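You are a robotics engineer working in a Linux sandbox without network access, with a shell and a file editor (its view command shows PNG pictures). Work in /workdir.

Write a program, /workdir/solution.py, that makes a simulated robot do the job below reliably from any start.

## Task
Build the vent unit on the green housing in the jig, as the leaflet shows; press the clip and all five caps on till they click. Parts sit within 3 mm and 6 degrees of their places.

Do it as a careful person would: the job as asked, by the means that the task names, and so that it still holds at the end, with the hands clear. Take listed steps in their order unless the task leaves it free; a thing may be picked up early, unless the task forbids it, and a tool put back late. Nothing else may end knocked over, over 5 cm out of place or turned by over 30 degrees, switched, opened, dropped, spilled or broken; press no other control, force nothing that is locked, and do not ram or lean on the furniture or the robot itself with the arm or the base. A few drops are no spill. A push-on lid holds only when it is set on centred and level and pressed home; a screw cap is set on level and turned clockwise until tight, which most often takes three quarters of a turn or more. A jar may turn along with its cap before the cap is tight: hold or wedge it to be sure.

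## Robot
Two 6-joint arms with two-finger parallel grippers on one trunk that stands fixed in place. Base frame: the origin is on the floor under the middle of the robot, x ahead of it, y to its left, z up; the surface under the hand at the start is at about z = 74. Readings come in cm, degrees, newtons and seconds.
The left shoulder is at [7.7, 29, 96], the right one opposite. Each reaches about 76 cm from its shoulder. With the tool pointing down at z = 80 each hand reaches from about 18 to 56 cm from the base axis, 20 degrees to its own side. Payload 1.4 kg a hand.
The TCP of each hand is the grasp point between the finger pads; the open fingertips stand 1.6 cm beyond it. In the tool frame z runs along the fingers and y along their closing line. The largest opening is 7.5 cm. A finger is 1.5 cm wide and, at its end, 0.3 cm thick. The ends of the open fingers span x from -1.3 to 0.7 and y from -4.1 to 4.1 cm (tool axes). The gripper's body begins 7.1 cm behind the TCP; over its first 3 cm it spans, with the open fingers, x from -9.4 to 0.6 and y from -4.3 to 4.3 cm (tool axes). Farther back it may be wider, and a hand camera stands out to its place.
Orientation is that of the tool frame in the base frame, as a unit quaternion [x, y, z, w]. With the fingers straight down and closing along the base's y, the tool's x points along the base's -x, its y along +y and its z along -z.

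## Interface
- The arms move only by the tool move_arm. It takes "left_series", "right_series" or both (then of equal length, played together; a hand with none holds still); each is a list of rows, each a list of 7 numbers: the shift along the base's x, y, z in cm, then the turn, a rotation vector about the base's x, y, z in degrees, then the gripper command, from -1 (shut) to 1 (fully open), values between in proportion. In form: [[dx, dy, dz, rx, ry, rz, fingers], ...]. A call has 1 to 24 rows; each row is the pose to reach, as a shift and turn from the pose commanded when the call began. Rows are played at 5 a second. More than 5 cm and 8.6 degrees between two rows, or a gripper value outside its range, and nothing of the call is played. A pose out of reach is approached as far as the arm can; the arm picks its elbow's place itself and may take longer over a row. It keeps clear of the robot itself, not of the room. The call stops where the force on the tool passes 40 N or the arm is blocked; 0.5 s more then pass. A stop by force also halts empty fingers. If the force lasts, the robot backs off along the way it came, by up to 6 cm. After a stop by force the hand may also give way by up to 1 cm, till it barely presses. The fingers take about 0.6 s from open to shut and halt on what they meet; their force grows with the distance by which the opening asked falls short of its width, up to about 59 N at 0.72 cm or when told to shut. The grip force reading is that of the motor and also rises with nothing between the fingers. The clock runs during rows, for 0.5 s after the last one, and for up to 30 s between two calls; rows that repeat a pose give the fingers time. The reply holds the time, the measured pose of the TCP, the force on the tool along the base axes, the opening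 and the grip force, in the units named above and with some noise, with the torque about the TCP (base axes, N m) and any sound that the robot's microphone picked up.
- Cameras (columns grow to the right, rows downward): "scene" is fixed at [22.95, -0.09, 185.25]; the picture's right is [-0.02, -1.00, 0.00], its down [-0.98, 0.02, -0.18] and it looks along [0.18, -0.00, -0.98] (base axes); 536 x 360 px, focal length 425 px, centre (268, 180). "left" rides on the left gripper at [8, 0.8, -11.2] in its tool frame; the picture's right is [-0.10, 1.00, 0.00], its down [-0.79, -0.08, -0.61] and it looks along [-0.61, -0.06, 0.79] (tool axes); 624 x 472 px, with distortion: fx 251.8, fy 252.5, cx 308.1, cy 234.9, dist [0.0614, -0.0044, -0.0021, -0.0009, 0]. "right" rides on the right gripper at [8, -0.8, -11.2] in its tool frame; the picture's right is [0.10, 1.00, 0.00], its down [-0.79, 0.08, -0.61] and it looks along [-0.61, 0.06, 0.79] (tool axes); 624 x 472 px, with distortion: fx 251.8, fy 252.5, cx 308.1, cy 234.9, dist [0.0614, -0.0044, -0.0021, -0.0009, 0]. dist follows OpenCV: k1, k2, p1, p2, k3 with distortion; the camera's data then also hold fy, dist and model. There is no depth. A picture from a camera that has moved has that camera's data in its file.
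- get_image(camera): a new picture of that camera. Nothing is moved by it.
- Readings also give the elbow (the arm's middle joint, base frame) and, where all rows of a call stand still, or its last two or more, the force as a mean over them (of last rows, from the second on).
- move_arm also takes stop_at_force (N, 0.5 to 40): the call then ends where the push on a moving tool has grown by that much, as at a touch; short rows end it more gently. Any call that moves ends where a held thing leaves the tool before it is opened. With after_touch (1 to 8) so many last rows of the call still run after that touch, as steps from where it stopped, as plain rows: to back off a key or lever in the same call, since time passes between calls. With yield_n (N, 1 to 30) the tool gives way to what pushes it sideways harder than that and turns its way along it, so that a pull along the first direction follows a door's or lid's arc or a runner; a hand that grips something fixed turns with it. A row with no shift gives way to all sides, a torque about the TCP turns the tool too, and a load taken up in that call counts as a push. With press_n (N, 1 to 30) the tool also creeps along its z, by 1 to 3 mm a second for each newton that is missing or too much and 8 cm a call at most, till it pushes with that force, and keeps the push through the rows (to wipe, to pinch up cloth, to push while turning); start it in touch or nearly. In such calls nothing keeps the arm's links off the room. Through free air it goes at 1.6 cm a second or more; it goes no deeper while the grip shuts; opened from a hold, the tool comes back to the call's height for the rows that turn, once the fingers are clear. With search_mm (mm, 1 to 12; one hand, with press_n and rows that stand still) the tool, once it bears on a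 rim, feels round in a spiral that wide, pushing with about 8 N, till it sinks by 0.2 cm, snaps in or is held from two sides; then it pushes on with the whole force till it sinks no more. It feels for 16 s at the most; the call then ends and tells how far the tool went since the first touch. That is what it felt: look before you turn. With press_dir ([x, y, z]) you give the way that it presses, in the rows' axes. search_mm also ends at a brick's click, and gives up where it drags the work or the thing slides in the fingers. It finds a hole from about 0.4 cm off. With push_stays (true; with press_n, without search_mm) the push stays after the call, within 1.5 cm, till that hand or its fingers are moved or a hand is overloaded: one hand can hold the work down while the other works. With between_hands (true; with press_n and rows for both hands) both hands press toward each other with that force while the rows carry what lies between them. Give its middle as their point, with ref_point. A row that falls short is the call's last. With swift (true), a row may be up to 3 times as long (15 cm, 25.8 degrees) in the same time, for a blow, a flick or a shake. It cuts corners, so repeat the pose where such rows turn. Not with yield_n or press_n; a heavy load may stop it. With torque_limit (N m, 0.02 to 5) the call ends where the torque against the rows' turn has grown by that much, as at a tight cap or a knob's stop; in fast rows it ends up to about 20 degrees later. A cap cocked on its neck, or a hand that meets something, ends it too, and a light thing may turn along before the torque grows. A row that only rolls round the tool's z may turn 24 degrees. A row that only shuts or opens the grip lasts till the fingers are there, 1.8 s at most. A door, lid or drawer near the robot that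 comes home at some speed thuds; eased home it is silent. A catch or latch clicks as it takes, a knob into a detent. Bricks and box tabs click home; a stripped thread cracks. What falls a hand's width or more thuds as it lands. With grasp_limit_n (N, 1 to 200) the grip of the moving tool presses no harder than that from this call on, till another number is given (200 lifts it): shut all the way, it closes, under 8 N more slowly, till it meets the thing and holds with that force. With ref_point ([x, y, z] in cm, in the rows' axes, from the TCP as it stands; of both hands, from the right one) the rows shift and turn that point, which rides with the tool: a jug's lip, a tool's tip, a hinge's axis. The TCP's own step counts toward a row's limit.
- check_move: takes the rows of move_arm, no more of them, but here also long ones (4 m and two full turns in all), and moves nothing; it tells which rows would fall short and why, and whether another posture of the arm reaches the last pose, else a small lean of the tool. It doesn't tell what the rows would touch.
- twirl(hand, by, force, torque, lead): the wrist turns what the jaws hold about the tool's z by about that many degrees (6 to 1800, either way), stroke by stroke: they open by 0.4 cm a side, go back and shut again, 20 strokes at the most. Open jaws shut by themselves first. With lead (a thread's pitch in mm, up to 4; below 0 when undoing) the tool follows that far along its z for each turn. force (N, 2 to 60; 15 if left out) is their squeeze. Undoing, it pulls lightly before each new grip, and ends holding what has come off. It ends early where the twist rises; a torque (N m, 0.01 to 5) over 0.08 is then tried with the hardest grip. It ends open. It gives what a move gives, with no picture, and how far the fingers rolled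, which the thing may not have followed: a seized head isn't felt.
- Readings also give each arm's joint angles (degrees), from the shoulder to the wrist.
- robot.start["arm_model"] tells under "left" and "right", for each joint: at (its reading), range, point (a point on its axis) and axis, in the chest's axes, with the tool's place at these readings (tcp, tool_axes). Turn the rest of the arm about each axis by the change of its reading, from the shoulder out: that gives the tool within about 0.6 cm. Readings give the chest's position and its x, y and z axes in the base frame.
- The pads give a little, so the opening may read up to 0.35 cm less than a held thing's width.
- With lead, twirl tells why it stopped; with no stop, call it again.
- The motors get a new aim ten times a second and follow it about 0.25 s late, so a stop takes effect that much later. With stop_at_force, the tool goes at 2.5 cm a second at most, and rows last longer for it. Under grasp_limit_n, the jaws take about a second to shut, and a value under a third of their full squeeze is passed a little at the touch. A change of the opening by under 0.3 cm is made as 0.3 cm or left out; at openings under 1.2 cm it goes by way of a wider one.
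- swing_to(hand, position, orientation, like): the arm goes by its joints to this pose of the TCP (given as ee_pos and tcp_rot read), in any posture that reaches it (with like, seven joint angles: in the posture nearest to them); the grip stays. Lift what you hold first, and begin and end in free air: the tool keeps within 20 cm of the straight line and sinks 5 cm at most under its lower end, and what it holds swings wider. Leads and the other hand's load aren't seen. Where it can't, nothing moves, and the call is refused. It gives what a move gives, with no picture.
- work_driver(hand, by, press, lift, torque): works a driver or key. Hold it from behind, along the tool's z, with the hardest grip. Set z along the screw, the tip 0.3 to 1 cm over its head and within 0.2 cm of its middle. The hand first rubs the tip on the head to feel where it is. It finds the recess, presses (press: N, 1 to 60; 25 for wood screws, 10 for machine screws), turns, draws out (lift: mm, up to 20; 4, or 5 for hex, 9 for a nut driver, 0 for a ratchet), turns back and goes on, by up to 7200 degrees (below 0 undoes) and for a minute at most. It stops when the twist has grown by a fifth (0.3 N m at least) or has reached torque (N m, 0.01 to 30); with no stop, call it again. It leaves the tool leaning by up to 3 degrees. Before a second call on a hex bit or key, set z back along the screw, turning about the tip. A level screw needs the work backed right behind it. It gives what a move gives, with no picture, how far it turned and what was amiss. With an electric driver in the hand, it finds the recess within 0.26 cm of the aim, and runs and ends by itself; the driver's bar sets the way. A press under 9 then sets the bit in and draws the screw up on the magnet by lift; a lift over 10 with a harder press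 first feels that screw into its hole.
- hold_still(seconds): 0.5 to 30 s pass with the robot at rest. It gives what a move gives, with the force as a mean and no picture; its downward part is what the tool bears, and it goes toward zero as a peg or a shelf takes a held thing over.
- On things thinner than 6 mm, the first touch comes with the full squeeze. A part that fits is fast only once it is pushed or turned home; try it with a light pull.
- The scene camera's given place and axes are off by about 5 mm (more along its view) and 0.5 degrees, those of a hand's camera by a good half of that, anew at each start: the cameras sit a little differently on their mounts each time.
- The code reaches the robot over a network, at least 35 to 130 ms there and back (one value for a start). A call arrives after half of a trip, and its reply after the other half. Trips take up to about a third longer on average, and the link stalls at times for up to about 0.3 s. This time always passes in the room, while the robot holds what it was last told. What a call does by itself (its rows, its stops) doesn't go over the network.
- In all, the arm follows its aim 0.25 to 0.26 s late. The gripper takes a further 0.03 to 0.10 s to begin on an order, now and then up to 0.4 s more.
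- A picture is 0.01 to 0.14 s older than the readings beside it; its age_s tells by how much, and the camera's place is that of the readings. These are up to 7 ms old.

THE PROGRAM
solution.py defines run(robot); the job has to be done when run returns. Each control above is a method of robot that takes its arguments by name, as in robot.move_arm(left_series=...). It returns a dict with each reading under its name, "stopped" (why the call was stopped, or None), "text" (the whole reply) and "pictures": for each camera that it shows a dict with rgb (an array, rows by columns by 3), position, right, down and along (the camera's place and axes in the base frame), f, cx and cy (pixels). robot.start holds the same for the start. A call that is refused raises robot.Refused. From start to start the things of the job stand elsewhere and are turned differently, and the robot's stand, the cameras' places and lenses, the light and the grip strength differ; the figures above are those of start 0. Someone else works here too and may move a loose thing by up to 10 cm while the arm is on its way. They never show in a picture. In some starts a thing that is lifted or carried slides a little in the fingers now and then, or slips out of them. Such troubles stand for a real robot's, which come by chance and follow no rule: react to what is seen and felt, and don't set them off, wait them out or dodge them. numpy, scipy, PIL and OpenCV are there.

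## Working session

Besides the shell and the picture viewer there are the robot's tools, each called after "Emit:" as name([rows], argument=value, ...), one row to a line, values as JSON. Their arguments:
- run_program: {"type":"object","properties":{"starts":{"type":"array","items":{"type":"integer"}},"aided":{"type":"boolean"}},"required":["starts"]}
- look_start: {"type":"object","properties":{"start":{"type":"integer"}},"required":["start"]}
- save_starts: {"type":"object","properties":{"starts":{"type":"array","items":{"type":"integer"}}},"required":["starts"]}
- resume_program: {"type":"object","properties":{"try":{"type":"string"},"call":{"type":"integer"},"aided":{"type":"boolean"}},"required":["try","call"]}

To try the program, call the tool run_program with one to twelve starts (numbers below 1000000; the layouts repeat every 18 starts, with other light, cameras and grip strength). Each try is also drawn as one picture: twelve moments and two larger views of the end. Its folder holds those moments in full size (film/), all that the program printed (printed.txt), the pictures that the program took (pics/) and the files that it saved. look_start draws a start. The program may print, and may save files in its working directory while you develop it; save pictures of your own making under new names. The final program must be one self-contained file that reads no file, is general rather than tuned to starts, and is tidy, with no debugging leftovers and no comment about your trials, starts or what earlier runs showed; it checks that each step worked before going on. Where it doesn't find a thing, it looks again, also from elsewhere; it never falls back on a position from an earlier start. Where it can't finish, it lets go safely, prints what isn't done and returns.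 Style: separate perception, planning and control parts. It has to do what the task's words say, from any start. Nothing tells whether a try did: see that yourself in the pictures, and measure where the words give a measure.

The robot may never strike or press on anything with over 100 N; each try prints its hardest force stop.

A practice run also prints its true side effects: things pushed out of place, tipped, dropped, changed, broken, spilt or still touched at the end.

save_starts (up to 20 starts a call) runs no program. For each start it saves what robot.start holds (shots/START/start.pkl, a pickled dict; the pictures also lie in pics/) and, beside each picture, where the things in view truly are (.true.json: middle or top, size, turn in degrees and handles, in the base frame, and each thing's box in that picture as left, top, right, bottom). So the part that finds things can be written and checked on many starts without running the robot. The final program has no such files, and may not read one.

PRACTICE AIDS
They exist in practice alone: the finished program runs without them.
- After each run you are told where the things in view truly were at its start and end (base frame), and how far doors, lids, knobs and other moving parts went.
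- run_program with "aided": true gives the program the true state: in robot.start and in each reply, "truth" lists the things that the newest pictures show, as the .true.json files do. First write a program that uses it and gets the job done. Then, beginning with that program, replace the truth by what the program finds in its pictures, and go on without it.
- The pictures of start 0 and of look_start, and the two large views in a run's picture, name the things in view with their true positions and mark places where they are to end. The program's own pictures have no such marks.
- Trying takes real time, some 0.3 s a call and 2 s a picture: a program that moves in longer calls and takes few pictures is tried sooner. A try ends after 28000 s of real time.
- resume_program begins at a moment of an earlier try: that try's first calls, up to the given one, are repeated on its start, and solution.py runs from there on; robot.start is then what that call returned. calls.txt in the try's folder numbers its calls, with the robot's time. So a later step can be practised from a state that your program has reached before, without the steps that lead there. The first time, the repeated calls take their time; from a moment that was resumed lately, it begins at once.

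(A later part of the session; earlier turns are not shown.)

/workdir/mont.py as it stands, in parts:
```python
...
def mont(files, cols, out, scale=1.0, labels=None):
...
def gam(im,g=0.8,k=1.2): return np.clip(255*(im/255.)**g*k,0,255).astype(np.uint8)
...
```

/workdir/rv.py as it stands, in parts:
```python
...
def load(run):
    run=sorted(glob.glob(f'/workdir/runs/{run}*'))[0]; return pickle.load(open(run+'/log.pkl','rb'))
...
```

Emit:
run_program(starts=[300,301,302,303,304,305,306,307,308,309,310,311])

```text
start 300: the program ran to its end; ended at 1131 s after 803 calls; force stops 0; side effects: none; picture: runs/044_start300/film.png
truly, at the start (base frame, cm): brass bush middle [36.6, -11.9, 75.2], turned 109.0 degrees; fan wheel middle [57.6, -21.4, 75.1], turned 63.0 degrees; pleated filter middle [60.8, 33.0, 76.9], turned 0.0 degrees; rubber damper middle [35.6, -3.3, 74.6], turned 33.0 degrees; pleated filter middle [60.8, 28.5, 76.9], turned 0.0 degrees; rubber damper middle [47.4, -17.2, 74.6], turned 106.0 degrees; pleated filter middle [60.8, 24.0, 76.9], turned 0.0 degrees; rubber damper middle [48.2, -48.3, 74.6], turned 57.0 degrees; pleated filter middle [60.8, 19.5, 76.9], turned 0.0 degrees; rubber damper middle [47.6, -29.8, 74.6], turned 100.0 degrees; slotted vent cover middle [44.5, 21.0, 75.0], turned -154.0 degrees; spindle clip middle [65.1, 11.4, 74.5], turned 82.0 degrees; corner cap middle [34.3, -29.3, 74.7], turned -145.0 degrees; corner cap middle [40.0, 3.3, 74.7], turned -74.0 degrees; corner cap middle [58.6, -33.6, 74.7], turned -48.0 degrees; corner cap middle [41.5, -22.8, 74.7], turned -97.0 degrees
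truly, at the end (base frame, cm): fan wheel middle [51.9, 0.3, 76.6], turned 83.0 degrees; pleated filter middle [51.8, -6.1, 76.9], turned 0.0 degrees; rubber damper middle [57.4, 5.9, 78.2], turned 43.0 degrees; rubber damper middle [46.2, -5.4, 78.2], turned 53.0 degrees; pleated filter middle [51.8, 6.6, 76.9], turned 0.0 degrees; rubber damper middle [46.2, 5.8, 78.2], turned 106.0 degrees; pleated filter middle [45.5, 0.2, 76.9], turned -89.0 degrees; slotted vent cover middle [51.9, 0.2, 79.8], turned -180.0 degrees; spindle clip middle [51.8, 0.3, 78.2], turned 33.0 degrees; corner cap middle [46.3, -5.4, 79.8], turned -114.0 degrees; corner cap middle [57.4, 5.9, 79.8], turned -93.0 degrees; corner cap middle [46.2, 5.8, 79.8], turned 2.0 degrees; corner cap middle [57.5, -5.3, 79.8], turned -87.0 degrees; dust cap middle [51.9, 0.2, 80.6], turned -69.0 degrees
The vent unit is built; the clip and all five caps clicked.

start 301: the program ran to its end; ended at 1045 s after 812 calls; force stops 0; side effects: none; picture: runs/044_start301/film.png
truly, at the start (base frame, cm): brass bush middle [35.6, -44.9, 75.2], turned 8.0 degrees; fan wheel middle [64.2, -22.5, 75.1], turned -137.0 degrees; pleated filter middle [60.8, 33.0, 76.9], turned 0.0 degrees; rubber damper middle [44.9, -42.9, 74.6], turned -152.0 degrees; pleated filter middle [60.8, 28.5, 76.9], turned 0.0 degrees; rubber damper middle [43.9, -19.0, 74.6], turned -175.0 degrees; pleated filter middle [60.8, 24.0, 76.9], turned 0.0 degrees; rubber damper middle [52.8, -27.6, 74.6], turned 144.0 degrees; pleated filter middle [60.8, 19.5, 76.9], turned 0.0 degrees; rubber damper middle [46.4, -14.3, 74.6], turned 140.0 degrees; slotted vent cover middle [44.4, 24.3, 75.0], turned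 -149.0 degrees; spindle clip middle [59.9, 13.1, 74.5], turned -3.0 degrees; corner cap middle [37.8, -10.6, 74.7], turned -14.0 degrees; corner cap middle [42.0, -29.5, 74.7], turned -155.0 degrees; corner cap middle [36.3, 4.1, 74.7], turned -76.0 degrees; corner cap middle [40.7, -23.9, 74.7], turned 61.0 degrees
truly, at the end (base frame, cm): fan wheel middle [51.9, 0.2, 76.6], turned -117.0 degrees; pleated filter middle [51.8, -6.2, 76.9], turned 0.0 degrees; rubber damper middle [46.3, -5.4, 78.2], turned -153.0 degrees; pleated filter middle [51.8, 6.6, 76.9], turned 0.0 degrees; rubber damper middle [46.3, 5.8, 78.2], turned 173.0 degrees; pleated filter middle [45.5, 0.2, 76.9], turned -90.0 degrees; rubber damper middle [57.4, 5.8, 78.2], turned 151.0 degrees; slotted vent cover middle [51.9, 0.2, 79.8], turned -180.0 degrees; corner cap middle [46.3, 5.8, 79.8], turned 25.0 degrees; corner cap middle [57.5, -5.4, 79.8], turned -135.0 degrees; corner cap middle [57.5, 5.8, 79.8], turned -55.0 degrees; corner cap middle [46.3, -5.4, 79.8], turned 80.0 degrees; dust cap middle [51.9, 0.2, 80.6], turned 26.0 degrees
The vent unit is built; the clip and all five caps clicked.

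start 302: the program ran to its end; ended at 1038 s after 792 calls; force stops 0; side effects: none; picture: runs/044_start302/film.png
truly, at the start (base frame, cm): brass bush middle [43.8, -29.9, 75.2], turned -56.0 degrees; fan wheel middle [49.0, -2.5, 75.1], turned -88.0 degrees; pleated filter middle [50.8, 48.0, 76.9], turned 0.0 degrees; rubber damper middle [26.9, -5.2, 74.6], turned 178.0 degrees; pleated filter middle [50.8, 43.5, 76.9], turned 0.0 degrees; rubber damper middle [32.1, -0.3, 74.6], turned -100.0 degrees; pleated filter middle [50.8, 39.0, 76.9], turned 0.0 degrees; rubber damper middle [37.4, -21.0, 74.6], turned 13.0 degrees; pleated filter middle [50.8, 34.5, 76.9], turned 0.0 degrees; rubber damper middle [37.6, -26.4, 74.6], turned 82.0 degrees; slotted vent cover middle [35.3, 36.6, 75.0], turned 153.0 degrees; spindle clip middle [27.9, -29.5, 74.5], turned -123.0 degrees; corner cap middle [24.4, 10.0, 74.7], turned 2.0 degrees; corner cap middle [28.7, -17.3, 74.7], turned 125.0 degrees; corner cap middle [32.4, -7.2, 74.7], turned -154.0 degrees; corner cap middle [48.9, -19.6, 74.7], turned 65.0 degrees
truly, at the end (base frame, cm): fan wheel middle [41.9, 15.4, 76.6], turned -79.0 degrees; pleated filter middle [35.5, 15.3, 76.9], turned -90.0 degrees; pleated filter middle [41.9, 21.7, 76.9], turned 0.0 degrees; rubber damper middle [36.2, 21.0, 78.2], turned -145.0 degrees; slotted vent cover middle [41.8, 15.3, 79.8], turned 90.0 degrees; corner cap middle [36.3, 20.9, 79.8], turned 41.0 degrees; corner cap middle [47.5, 20.9, 79.8], turned -175.0 degrees; corner cap middle [47.5, 9.7, 79.8], turned -134.0 degrees; corner cap middle [36.3, 9.7, 79.8], turned 115.0 degrees; dust cap middle [41.8, 15.3, 80.6], turned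 -151.0 degrees; vent housing middle [41.9, 15.3, 77.4], turned -90.0 degrees
The vent unit is built; the clip and all five caps clicked.

start 303: the program ran to its end; ended at 1236 s after 918 calls; force stops 0; side effects: none; picture: runs/044_start303/film.png
truly, at the start (base frame, cm): brass bush middle [31.3, 17.0, 75.2], turned 3.0 degrees; fan wheel middle [33.8, -5.1, 75.1], turned 83.0 degrees; pleated filter middle [55.8, 48.0, 76.9], turned 0.0 degrees; rubber damper middle [34.0, 23.1, 74.6], turned 146.0 degrees; pleated filter middle [55.8, 43.5, 76.9], turned 0.0 degrees; rubber damper middle [61.5, 4.7, 74.6], turned -94.0 degrees; pleated filter middle [55.8, 39.0, 76.9], turned 0.0 degrees; rubber damper middle [65.9, -9.9, 74.6], turned -38.0 degrees; pleated filter middle [55.8, 34.5, 76.9], turned 0.0 degrees; rubber damper middle [49.1, -13.6, 74.6], turned 54.0 degrees; slotted vent cover middle [39.4, 43.1, 75.0], turned -163.0 degrees; spindle clip middle [57.7, -6.2, 74.5], turned 165.0 degrees; corner cap middle [33.1, -33.9, 74.7], turned 101.0 degrees; corner cap middle [36.6, -24.2, 74.7], turned 19.0 degrees; corner cap middle [34.0, 8.1, 74.7], turned 94.0 degrees; corner cap middle [39.9, -17.8, 74.7], turned -75.0 degrees
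truly, at the end (base frame, cm): fan wheel middle [46.8, 15.3, 76.6], turned 113.0 degrees; pleated filter middle [40.5, 15.3, 76.9], turned -90.0 degrees; rubber damper middle [52.4, 9.8, 78.2], turned -165.0 degrees; pleated filter middle [46.8, 21.7, 76.9], turned 0.0 degrees; rubber damper middle [41.2, 20.9, 78.2], turned -80.0 degrees; pleated filter middle [46.8, 9.0, 76.9], turned 0.0 degrees; rubber damper middle [52.4, 20.9, 78.2], turned 107.0 degrees; slotted vent cover middle [46.8, 15.3, 79.8], turned -180.0 degrees; corner cap middle [41.2, 20.9, 79.8], turned -139.0 degrees; corner cap middle [41.2, 9.7, 79.8], turned 61.0 degrees; corner cap middle [52.4, 9.7, 79.8], turned 95.0 degrees; corner cap middle [52.4, 20.9, 79.8], turned -14.0 degrees; dust cap middle [46.8, 15.3, 80.6], turned 125.0 degrees; vent housing middle [46.8, 15.3, 77.4], turned -90.0 degrees
The vent unit is built; the clip and all five caps clicked.

start 304: the program ran to its end; ended at 1080 s after 853 calls; force stops 0; side effects: none; picture: runs/044_start304/film.png
truly, at the start (base frame, cm): brass bush middle [41.1, -9.5, 75.2], turned -96.0 degrees; fan wheel middle [62.8, -12.5, 75.1], turned -35.0 degrees; pleated filter middle [60.8, 38.0, 76.9], turned 0.0 degrees; rubber damper middle [50.7, -31.1, 74.6], turned -83.0 degrees; pleated filter middle [60.8, 33.5, 76.9], turned 0.0 degrees; rubber damper middle [58.1, -35.0, 74.6], turned -145.0 degrees; pleated filter middle [60.8, 29.0, 76.9], turned 0.0 degrees; rubber damper middle [44.5, -37.0, 74.6], turned -178.0 degrees; pleated filter middle [60.8, 24.5, 76.9], turned 0.0 degrees; rubber damper middle [51.5, -37.4, 74.6], turned -7.0 degrees; slotted vent cover middle [43.6, 27.5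, 75.0], turned -58.0 degrees; spindle clip middle [77.3, -30.4, 74.5], turned 99.0 degrees; corner cap middle [46.9, -10.8, 74.7], turned -33.0 degrees; corner cap middle [33.6, -11.0, 74.7], turned 133.0 degrees; corner cap middle [43.3, -15.7, 74.7], turned 85.0 degrees; dust cap middle [55.9, -24.9, 74.7], turned 49.0 degrees
truly, at the end (base frame, cm): fan wheel middle [51.9, 5.3, 76.6], turned -24.0 degrees; pleated filter middle [45.5, 5.2, 76.9], turned -90.0 degrees; rubber damper middle [46.3, -0.3, 78.2], turned -103.0 degrees; pleated filter middle [51.8, 11.6, 76.9], turned 0.0 degrees; rubber damper middle [46.3, 10.9, 78.2], turned -16.0 degrees; rubber damper middle [57.5, -0.3, 78.2], turned -135.0 degrees; pleated filter middle [51.8, -1.1, 76.9], turned 0.0 degrees; slotted vent cover middle [51.9, 5.2, 79.8], turned -90.0 degrees; corner cap middle [46.3, 10.8, 79.8], turned -60.0 degrees; corner cap middle [57.5, 10.8, 79.8], turned -3.0 degrees; corner cap middle [57.4, -0.4, 79.8], turned 172.0 degrees; corner cap middle [46.2, -0.4, 79.8], turned 96.0 degrees; dust cap middle [51.9, 5.2, 80.6], turned 80.0 degrees; vent housing middle [51.9, 5.2, 77.4], turned -90.0 degrees
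The vent unit is built; the clip and all five caps clicked.

start 305: the program ran to its end; ended at 1271 s after 968 calls; force stops 0; side effects: none; picture: runs/044_start305/film.png
truly, at the start (base frame, cm): brass bush middle [55.9, -18.6, 75.2], turned -113.0 degrees; fan wheel middle [47.5, -19.0, 75.1], turned 176.0 degrees; pleated filter middle [60.8, 48.0, 76.9], turned 0.0 degrees; rubber damper middle [38.4, -6.7, 74.6], turned -77.0 degrees; pleated filter middle [60.8, 43.5, 76.9], turned 0.0 degrees; rubber damper middle [36.3, 7.4, 74.6], turned -143.0 degrees; pleated filter middle [60.8, 39.0, 76.9], turned 0.0 degrees; rubber damper middle [39.6, -21.7, 74.6], turned 146.0 degrees; pleated filter middle [60.8, 34.5, 76.9], turned 0.0 degrees; rubber damper middle [58.8, -11.2, 74.6], turned 157.0 degrees; slotted vent cover middle [44.0, 38.5, 75.0], turned 137.0 degrees; spindle clip middle [35.6, -33.9, 74.5], turned 166.0 degrees; corner cap middle [66.7, -5.5, 74.7], turned -131.0 degrees; corner cap middle [35.8, 3.5, 74.7], turned 26.0 degrees; corner cap middle [40.4, -31.2, 74.7], turned -4.0 degrees; corner cap middle [45.9, -30.3, 74.7], turned -43.0 degrees
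truly, at the end (base frame, cm): fan wheel middle [51.8, 15.2, 76.6], turned -153.0 degrees; pleated filter middle [45.4, 15.2, 76.9], turned -90.0 degrees; rubber damper middle [57.3, 9.6, 78.2], turned -18.0 degrees; pleated filter middle [51.7, 8.8, 76.9], turned 0.0 degrees; slotted vent cover middle [51.7, 15.2, 79.8], turned 90.0 degrees; corner cap middle [46.2, 20.8, 79.8], turned -71.0 degrees; corner cap middle [57.4, 9.6, 79.8], turned 46.0 degrees; corner cap middle [46.2, 9.6, 79.8], turned 36.0 degrees; corner cap middle [57.4, 20.8, 79.8], turned 55.0 degrees; dust cap middle [51.7, 15.2, 80.6], turned -8.0 degrees; vent housing middle [51.8, 15.2, 77.4], turned -90.0 degrees
The vent unit is built; the clip and all five caps clicked.

start 306: the program ran to its end; ended at 1142 s after 874 calls; force stops 0; side effects: none; picture: runs/044_start306/film.png
truly, at the start (base frame, cm): brass bush middle [35.5, 9.0, 75.2], turned 87.0 degrees; fan wheel middle [65.0, -15.2, 75.1], turned 89.0 degrees; pleated filter middle [60.8, 38.0, 76.9], turned 0.0 degrees; rubber damper middle [52.8, -20.4, 74.6], turned -59.0 degrees; pleated filter middle [60.8, 33.5, 76.9], turned 0.0 degrees; rubber damper middle [43.9, -9.7, 74.6], turned -68.0 degrees; pleated filter middle [60.8, 29.0, 76.9], turned 0.0 degrees; rubber damper middle [38.4, -28.3, 74.6], turned -94.0 degrees; pleated filter middle [60.8, 24.5, 76.9], turned 0.0 degrees; rubber damper middle [33.5, -29.6, 74.6], turned 98.0 degrees; slotted vent cover middle [42.5, 35.9, 75.0], turned -126.0 degrees; spindle clip middle [65.6, 4.6, 74.5], turned 120.0 degrees; corner cap middle [36.4, 3.7, 74.7], turned 148.0 degrees; corner cap middle [48.3, -46.4, 74.7], turned 6.0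 degrees; corner cap middle [47.6, -21.4, 74.7], turned -20.0 degrees; corner cap middle [48.6, -12.1, 74.7], turned 91.0 degrees
truly, at the end (base frame, cm): fan wheel middle [51.9, 5.3, 76.6], turned 119.0 degrees; pleated filter middle [45.5, 5.3, 76.9], turned -90.0 degrees; rubber damper middle [57.4, 10.9, 78.2], turned -13.0 degrees; pleated filter middle [51.9, -1.1, 76.9], turned 0.0 degrees; rubber damper middle [57.5, -0.3, 78.2], turned -59.0 degrees; rubber damper middle [46.2, -0.3, 78.2], turned -114.0 degrees; pleated filter middle [51.9, 11.6, 76.9], turned 0.0 degrees; rubber damper middle [46.2, 10.9, 78.2], turned -142.0 degrees; slotted vent cover middle [51.9, 5.3, 79.8], turned -180.0 degrees; corner cap middle [57.4, 10.9, 79.8], turned 178.0 degrees; corner cap middle [46.3, -0.3, 79.8], turned 56.0 degrees; corner cap middle [57.5, -0.3, 79.8], turned 0.0 degrees; corner cap middle [46.2, 10.9, 79.8], turned 123.0 degrees; dust cap middle [51.9, 5.3, 80.6], turned -100.0 degrees; vent housing middle [51.8, 5.3, 77.4], turned -90.0 degrees
Beginning this step anew: the brass bush isn't where it was
The vent unit is built; the clip and all five caps clicked.

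start 307: the program ran to its end; ended at 1050 s after 797 calls; force stops 0; side effects: none; picture: runs/044_start307/film.png
truly, at the start (base frame, cm): brass bush middle [27.5, 21.2, 75.2], turned -34.0 degrees; fan wheel middle [60.4, -13.2, 75.1], turned 136.0 degrees; pleated filter middle [50.8, 48.0, 76.9], turned 0.0 degrees; rubber damper middle [43.4, -23.0, 74.6], turned -8.0 degrees; pleated filter middle [50.8, 43.5, 76.9], turned 0.0 degrees; rubber damper middle [37.6, -23.1, 74.6], turned 10.0 degrees; pleated filter middle [50.8, 39.0, 76.9], turned 0.0 degrees; rubber damper middle [32.4, -35.2, 74.6], turned 124.0 degrees; pleated filter middle [50.8, 34.5, 76.9], turned 0.0 degrees; rubber damper middle [25.8, 12.5, 74.6], turned -39.0 degrees; slotted vent cover middle [33.9, 45.2, 75.0], turned 98.0 degrees; spindle clip middle [22.3, 26.1, 74.5], turned 116.0 degrees; corner cap middle [31.4, -13.7, 74.7], turned -36.0 degrees; corner cap middle [31.2, 13.8, 74.7], turned 152.0 degrees; corner cap middle [47.7, -1.5, 74.7], turned 132.0 degrees; corner cap middle [31.7, -1.8, 74.7], turned 115.0 degrees
truly, at the end (base frame, cm): fan wheel middle [41.8, 15.3, 76.6], turned 164.0 degrees; pleated filter middle [35.5, 15.2, 76.9], turned -90.0 degrees; pleated filter middle [41.8, 21.6, 76.9], turned 0.0 degrees; slotted vent cover middle [41.8, 15.2, 79.8], turned 0.0 degrees; corner cap middle [47.4, 20.8, 79.8], turned 24.0 degrees; corner cap middle [36.2, 20.9, 79.8], turned 122.0 degrees; corner cap middle [36.2, 9.7, 79.8], turned 120.0 degrees; corner cap middle [47.4, 9.6, 79.8], turned 135.0 degrees; dust cap middle [41.8, 15.2, 80.6], turned 12.0 degrees; vent housing middle [41.8, 15.3, 77.4], turned -90.0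 degrees
Beginning this step anew: the brass bush isn't where it was
The vent unit is built; the clip and all five caps clicked.

start 308: the program ran to its end; ended at 1070 s after 825 calls; force stops 0; side effects: none; picture: runs/044_start308/film.png
truly, at the start (base frame, cm): brass bush middle [35.5, 2.5, 75.2], turned 115.0 degrees; fan wheel middle [48.2, -4.7, 75.1], turned -178.0 degrees; pleated filter middle [50.8, 48.0, 76.9], turned 0.0 degrees; rubber damper middle [40.8, -17.5, 74.6], turned 46.0 degrees; pleated filter middle [50.8, 43.5, 76.9], turned 0.0 degrees; rubber damper middle [26.3, -15.0, 74.6], turned -62.0 degrees; pleated filter middle [50.8, 39.0, 76.9], turned 0.0 degrees; rubber damper middle [39.2, -27.7, 74.6], turned -15.0 degrees; pleated filter middle [50.8, 34.5, 76.9], turned 0.0 degrees; rubber damper middle [29.3, -3.1, 74.6], turned -69.0 degrees; slotted vent cover middle [34.4, 43.1, 75.0], turned -40.0 degrees; spindle clip middle [57.5, 15.6, 74.5], turned 48.0 degrees; corner cap middle [55.6, -34.7, 74.7], turned 149.0 degrees; corner cap middle [29.2, 2.4, 74.7], turned -79.0 degrees; corner cap middle [53.5, -21.3, 74.7], turned 142.0 degrees; dust cap middle [35.2, -12.4, 74.7], turned 28.0 degrees
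truly, at the end (base frame, cm): fan wheel middle [41.9, 15.2, 76.6], turned -157.0 degrees; pleated filter middle [35.5, 15.2, 76.9], turned -90.0 degrees; slotted vent cover middle [41.8, 15.2, 79.8], turned -90.0 degrees; corner cap middle [36.2, 20.9, 79.8], turned -89.0 degrees; corner cap middle [36.2, 9.7, 79.8], turned 124.0 degrees; corner cap middle [47.4, 9.6, 79.8], turned -31.0 degrees; corner cap middle [47.4, 20.8, 79.8], turned -118.0 degrees; dust cap middle [41.8, 15.2, 80.6], turned 68.0 degrees; vent housing middle [41.8, 15.3, 77.4], turned -90.0 degrees
The vent unit is built; the clip and all five caps clicked.

start 309: the program ran to its end; ended at 1108 s after 845 calls; force stops 0; side effects: none; picture: runs/044_start309/film.png
truly, at the start (base frame, cm): brass bush middle [45.0, -27.7, 75.2], turned 119.0 degrees; fan wheel middle [63.0, -20.9, 75.1], turned -170.0 degrees; pleated filter middle [60.8, 38.0, 76.9], turned 0.0 degrees; rubber damper middle [33.9, 2.9, 74.6], turned 21.0 degrees; pleated filter middle [60.8, 33.5, 76.9], turned 0.0 degrees; rubber damper middle [52.8, -12.5, 74.6], turned 91.0 degrees; pleated filter middle [60.8, 29.0, 76.9], turned 0.0 degrees; rubber damper middle [64.3, -4.3, 74.6], turned 17.0 degrees; pleated filter middle [60.8, 24.5, 76.9], turned 0.0 degrees; rubber damper middle [56.6, -44.7, 74.6], turned 40.0 degrees; slotted vent cover middle [43.2, 30.5, 75.0], turned 124.0 degrees; spindle clip middle [39.8, -41.8, 74.5], turned -35.0 degrees; corner cap middle [46.0, -10.8, 74.7], turned 41.0 degrees; corner cap middle [59.5, -8.7, 74.7], turned 135.0 degrees; corner cap middle [42.5, -16.7, 74.7], turned -93.0 degrees; corner cap middle [47.2, -23.8, 74.7], turned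 117.0 degrees
truly, at the end (base frame, cm): fan wheel middle [51.9, 5.3, 76.6], turned -141.0 degrees; pleated filter middle [45.6, 5.3, 76.9], turned -90.0 degrees; rubber damper middle [57.5, 10.8, 78.2], turned 39.0 degrees; pleated filter middle [51.9, -1.1, 76.9], turned 0.0 degrees; rubber damper middle [46.3, 10.9, 78.2], turned 104.0 degrees; pleated filter middle [51.9, 11.6, 76.9], turned 0.0 degrees; rubber damper middle [46.2, -0.3, 78.2], turned 101.0 degrees; slotted vent cover middle [51.8, 5.2, 79.8], turned 90.0 degrees; corner cap middle [57.5, 10.9, 79.8], turned 71.0 degrees; corner cap middle [46.3, 10.9, 79.8], turned -174.0 degrees; corner cap middle [46.3, -0.3, 79.8], turned -82.0 degrees; corner cap middle [57.5, -0.3, 79.8], turned 147.0 degrees; dust cap middle [51.8, 5.2, 80.6], turned -117.0 degrees
The vent unit is built; the clip and all five caps clicked.

start 310: the program ran to its end; ended at 1055 s after 820 calls; force stops 0; side effects: none; picture: runs/044_start310/film.png
truly, at the start (base frame, cm): brass bush middle [36.7, -10.5, 75.2], turned 8.0 degrees; fan wheel middle [63.3, -25.2, 75.1], turned -90.0 degrees; pleated filter middle [65.8, 33.0, 76.9], turned 0.0 degrees; rubber damper middle [52.3, -17.7, 74.6], turned 7.0 degrees; pleated filter middle [65.8, 28.5, 76.9], turned 0.0 degrees; rubber damper middle [54.9, -13.1, 74.6], turned -23.0 degrees; pleated filter middle [65.8, 24.0, 76.9], turned 0.0 degrees; rubber damper middle [48.6, -29.4, 74.6], turned 166.0 degrees; pleated filter middle [65.8, 19.5, 76.9], turned 0.0 degrees; rubber damper middle [40.6, -17.0, 74.6], turned 62.0 degrees; slotted vent cover middle [47.5, 38.2, 75.0], turned 94.0 degrees; spindle clip middle [41.9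, -4.0, 74.5], turned 26.0 degrees; corner cap middle [42.0, -29.4, 74.7], turned 80.0 degrees; corner cap middle [73.0, -19.6, 74.7], turned 175.0 degrees; corner cap middle [50.9, -13.8, 74.7], turned 81.0 degrees; corner cap middle [51.6, -36.7, 74.7], turned 122.0 degrees
truly, at the end (base frame, cm): fan wheel middle [56.9, 0.3, 76.6], turned -54.0 degrees; pleated filter middle [56.8, -6.1, 76.9], turned 0.0 degrees; rubber damper middle [51.2, -5.3, 78.2], turned -36.0 degrees; rubber damper middle [51.3, 6.0, 78.2], turned 6.0 degrees; pleated filter middle [56.9, 6.6, 76.9], turned 0.0 degrees; pleated filter middle [50.5, 0.3, 76.9], turned -90.0 degrees; slotted vent cover middle [56.9, 0.3, 79.8], turned 90.0 degrees; corner cap middle [51.2, -5.3, 79.8], turned 107.0 degrees; corner cap middle [51.3, 5.9, 79.8], turned -116.0 degrees; corner cap middle [62.5, 5.9, 79.8], turned 80.0 degrees; corner cap middle [62.4, -5.3, 79.8], turned 164.0 degrees; dust cap middle [56.9, 0.3, 80.6], turned 48.0 degrees
The vent unit is built; the clip and all five caps clicked.

start 311: the program ran to its end; ended at 1095 s after 842 calls; force stops 0; side effects: none; picture: runs/044_start311/film.png
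truly, at the start (base frame, cm): brass bush middle [47.4, -25.8, 75.2], turned -117.0 degrees; fan wheel middle [37.7, -2.3, 75.1], turned -4.0 degrees; pleated filter middle [60.8, 38.0, 76.9], turned 0.0 degrees; rubber damper middle [60.7, -17.9, 74.6], turned 73.0 degrees; pleated filter middle [60.8, 33.5, 76.9], turned 0.0 degrees; rubber damper middle [49.8, -32.8, 74.6], turned -122.0 degrees; pleated filter middle [60.8, 29.0, 76.9], turned 0.0 degrees; rubber damper middle [42.6, -14.8, 74.6], turned -42.0 degrees; pleated filter middle [60.8, 24.5, 76.9], turned 0.0 degrees; rubber damper middle [40.7, -32.4, 74.6], turned 75.0 degrees; slotted vent cover middle [45.0, 33.1, 75.0], turned 116.0 degrees; spindle clip middle [53.4, -9.6, 74.5], turned 60.0 degrees; corner cap middle [35.3, 11.6, 74.7], turned -107.0 degrees; corner cap middle [31.5, -28.3, 74.7], turned -126.0 degrees; corner cap middle [42.7, -22.6, 74.7], turned 119.0 degrees; corner cap middle [48.8, -12.4, 74.7], turned -168.0 degrees
truly, at the end (base frame, cm): fan wheel middle [51.9, 5.3, 76.6], turned 15.0 degrees; pleated filter middle [45.5, 5.3, 76.9], turned -90.0 degrees; rubber damper middle [46.3, 10.9, 78.2], turned -167.0 degrees; pleated filter middle [51.9, 11.7, 76.9], turned 0.0 degrees; rubber damper middle [57.4, -0.3, 78.2], turned -104.0 degrees; rubber damper middle [57.5, 10.9, 78.2], turned -31.0 degrees; pleated filter middle [51.8, -1.0, 76.9], turned 0.0 degrees; rubber damper middle [46.2, -0.3, 78.2], turned 56.0 degrees; slotted vent cover middle [51.8, 5.3, 79.8], turned 90.0 degrees; corner cap middle [57.5, -0.3, 79.8], turned -88.0 degrees; corner cap middle [46.3, 10.9, 79.8], turned -56.0 degrees; corner cap middle [46.3, -0.3, 79.8], turned 138.0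 degrees; corner cap middle [57.5, 10.9, 79.8], turned -148.0 degrees; dust cap middle [51.8, 5.3, 80.6], turned -29.0 degrees; vent housing middle [51.9, 5.3, 77.4], turned -90.0 degrees
The vent unit is built; the clip and all five caps clicked.
```

```bash
cd /workdir; ls runs/044_start300; ls runs/044_start300/pics | head -8; ls runs/044_start300/pics | wc -l; head -c 1200 runs/044_start300/calls.txt; echo; tail -5 runs/044_start300/calls.txt; cat mont.py; grep -c -i "snap\|click" runs/044*/calls.txt; df -h /workdir | tail -1
```

```text
calls.txt
film
film.png
pics
printed.txt
solution.py
000_left.json
000_left.png
000_right.json
000_right.png
000_scene.json
000_scene.png
006_right.json
006_right.png
232
1 1.1 s swing_to
2 2.3 s swing_to
3 5.5 s move_arm
4 8.7 s move_arm
5 8.9 s get_image
6 11.9 s move_arm
7 12.1 s get_image
8 15.9 s move_arm
9 16.1 s get_image
10 18.9 s move_arm
11 19.1 s get_image
12 22.5 s move_arm
13 22.7 s get_image
14 25.6 s move_arm
15 25.7 s get_image
16 28.2 s move_arm
17 28.3 s get_image
18 32.6 s move_arm
19 32.8 s get_image
20 37.0 s move_arm
21 40.9 s move_arm
22 41.0 s get_image
23 43.9 s move_arm
24 44.2 s get_image
25 48.1 s move_arm
26 48.4 s get_image
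27 51.2 s move_arm
28 51.4 s get_image
29 55.0 s move_arm
30 55.1 s get_image
31 57.8 s move_arm
32 58.0 s get_image
33 60.5 s move_arm
34 60.7 s get_image
35 64.8 s move_arm
36 64.9 s get_image
37 91.4 s move_arm
38 95.4 s move_arm
39 95.5 s get_image
40 97.9 s move_arm
41 99.0 s move_arm
42 100.1 s move_arm
43 101.4 s move_arm
44 102.5 s move_arm
45 103.5 s move_arm
46 104.6 s move_arm
47 105.6 s move_arm
48 106.7 s move_arm
49 108.8 s move_arm
50 108.9 s get_image
51 109.9 s move_arm
52 110.8 s move_arm
53 113.2 s move_arm
54 118.5 s move_arm
55 118.6 s get_image
56 120.9 s move_arm
57 121.9 s move_arm
58 123.0 s move_arm
59 124.0 s move_arm
60 125.0 s move_arm
61 125.2 s get_image
62 126.2 s move
799 1121.8 s move_arm
800 1122.7 s swing_to
801 1124.2 s move_arm
802 1126.7 s move_arm
803 1131.2 s move_arm
import cv2, numpy as np, sys
def mont(files, cols, out, scale=1.0, labels=None):
    ims=[cv2.imread(f) if isinstance(f,str) else f for f in files]
    ims=[cv2.resize(i,None,fx=scale,fy=scale,interpolation=cv2.INTER_AREA if scale<1 else cv2.INTER_CUBIC) for i in ims]
    h=max(i.shape[0] for i in ims); w=max(i.shape[1] for i in ims)
    rows=(len(ims)+cols-1)//cols
    M=np.zeros((rows*h,cols*w,3),np.uint8)
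    for k,i in enumerate(ims):
        r,c=divmod(k,cols); M[r*h:r*h+i.shape[0],c*w:c*w+i.shape[1]]=i
        cv2.putText(M,str(labels[k] if labels else k),(c*w+4,r*h+16),0,0.55,(0,255,255),1)
    cv2.imwrite(out,M)
def up(rgb): return cv2.rotate(np.ascontiguousarray(rgb[...,::-1]),cv2.ROTATE_180)
def zoom(im,x0,y0,x1,y1,s): return cv2.resize(im[y0:y1,x0:x1],None,fx=s,fy=s,interpolation=cv2.INTER_CUBIC)
def gam(im,g=0.8,k=1.2): return np.clip(255*(im/255.)**g*k,0,255).astype(np.uint8)
def grid(im,x0,y0,x1,y1,s,step=20):
    z=zoom(im,x0,y0,x1,y1,s).copy()
    for x in range(-(-x0//step)*step,x1,step):
        X=int((x-x0+.5)*s); cv2.line(z,(X,0),(X,8),(0,255,255),1); cv2.putText(z,str(x),(X-12,20),0,0.4,(0,255,255),1)
    for y in range(-(-y0//step)*step,y1,step):
        Y=int((y-y0+.5)*s); cv2.line(z,(0,Y),(8,Y),(0,255,255),1); cv2.putText(z,str(y),(10,Y+4),0,0.4,(0,255,255),1)
    return z
runs/044_start300/calls.txt:0
runs/044_start301/calls.txt:0
runs/044_start302/calls.txt:0
runs/044_start303/calls.txt:0
runs/044_start304/calls.txt:0
runs/044_start305/calls.txt:0
runs/044_start306/calls.txt:0
runs/044_start307/calls.txt:0
runs/044_start308/calls.txt:0
runs/044_start309/calls.txt:0
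runs/044_start310/calls.txt:0
runs/044_start311/calls.txt:0
/dev/vda        252G   10G   72G  13% /
```

```bash
cd /workdir && cat > t62.py <<'EOF'
"""last picture of the open unit (before the cover is fetched) for each try of a run"""
import sys,glob,json,cv2,numpy as np
from mont import *
HOUS={**{s:(51.8,5.3) for s in(0,3,5,11,16)},**{s:(41.8,15.3) for s in(1,2,6,9,14)},4:(56.8,.3),**{s:(51.8,10.3) for s in(7,8,10)},12:(51.8,.3),13:(51.8,.3),15:(46.8,15.3),17:(51.8,15.3)}
ims=[];lab=[]
for d in sorted(glob.glob(f'runs/{sys.argv[1]}*')):
    s=int(d.split('start')[1]); H=np.r_[HOUS[s%18],77]
    T=json.load(open(f'shots/{s%18}/pics/000_scene.true.json'))['things']+json.load(open(f'shots/{s%18}/pics/000_left.true.json'))['things']
    C=np.array([t['centre'] for t in T if 'cover' in t['name']][0])
    fs=sorted(f for f in glob.glob(d+'/pics/*.png'))[30:]; J=[json.load(open(f[:-4]+'.json')) for f in fs]
    def aim(j): p,a=np.array(j['position']),np.array(j['along']); return p+a*13
    def green(f):
        im=cv2.imread(f).astype(float)[100:330,200:420]; return ((im[...,1]>1.12*im[...,2])&(im[...,1]>1.2*im[...,0])).mean()
    k=[i for i,j in enumerate(J) if np.linalg.norm((aim(j)-C)[:2])<7.5 and green(fs[i])>.3][0]-1
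    j=J[k]; v=H-j['position']; z=v@j['along']; u=np.array([v@j['right'],v@j['down']])/z*j['f']+[j['cx'],j['cy']]
    im=cv2.imread(fs[k]); r=int(11*j['f']/z); 
    M=np.float32([[200/r,0,200-u[0]*200/r],[0,200/r,160-u[1]*200/r]])
    ims.append(cv2.rotate(gam(cv2.warpAffine(im,M,(400,320),flags=cv2.INTER_CUBIC)),cv2.ROTATE_180)); lab.append('%d %s'%(s,fs[k].split('/')[-1][:-4]))
mont(ims,4,'v/m.png',1,lab)
EOF
python3 t62.py 044
```

```text
(no output)
```

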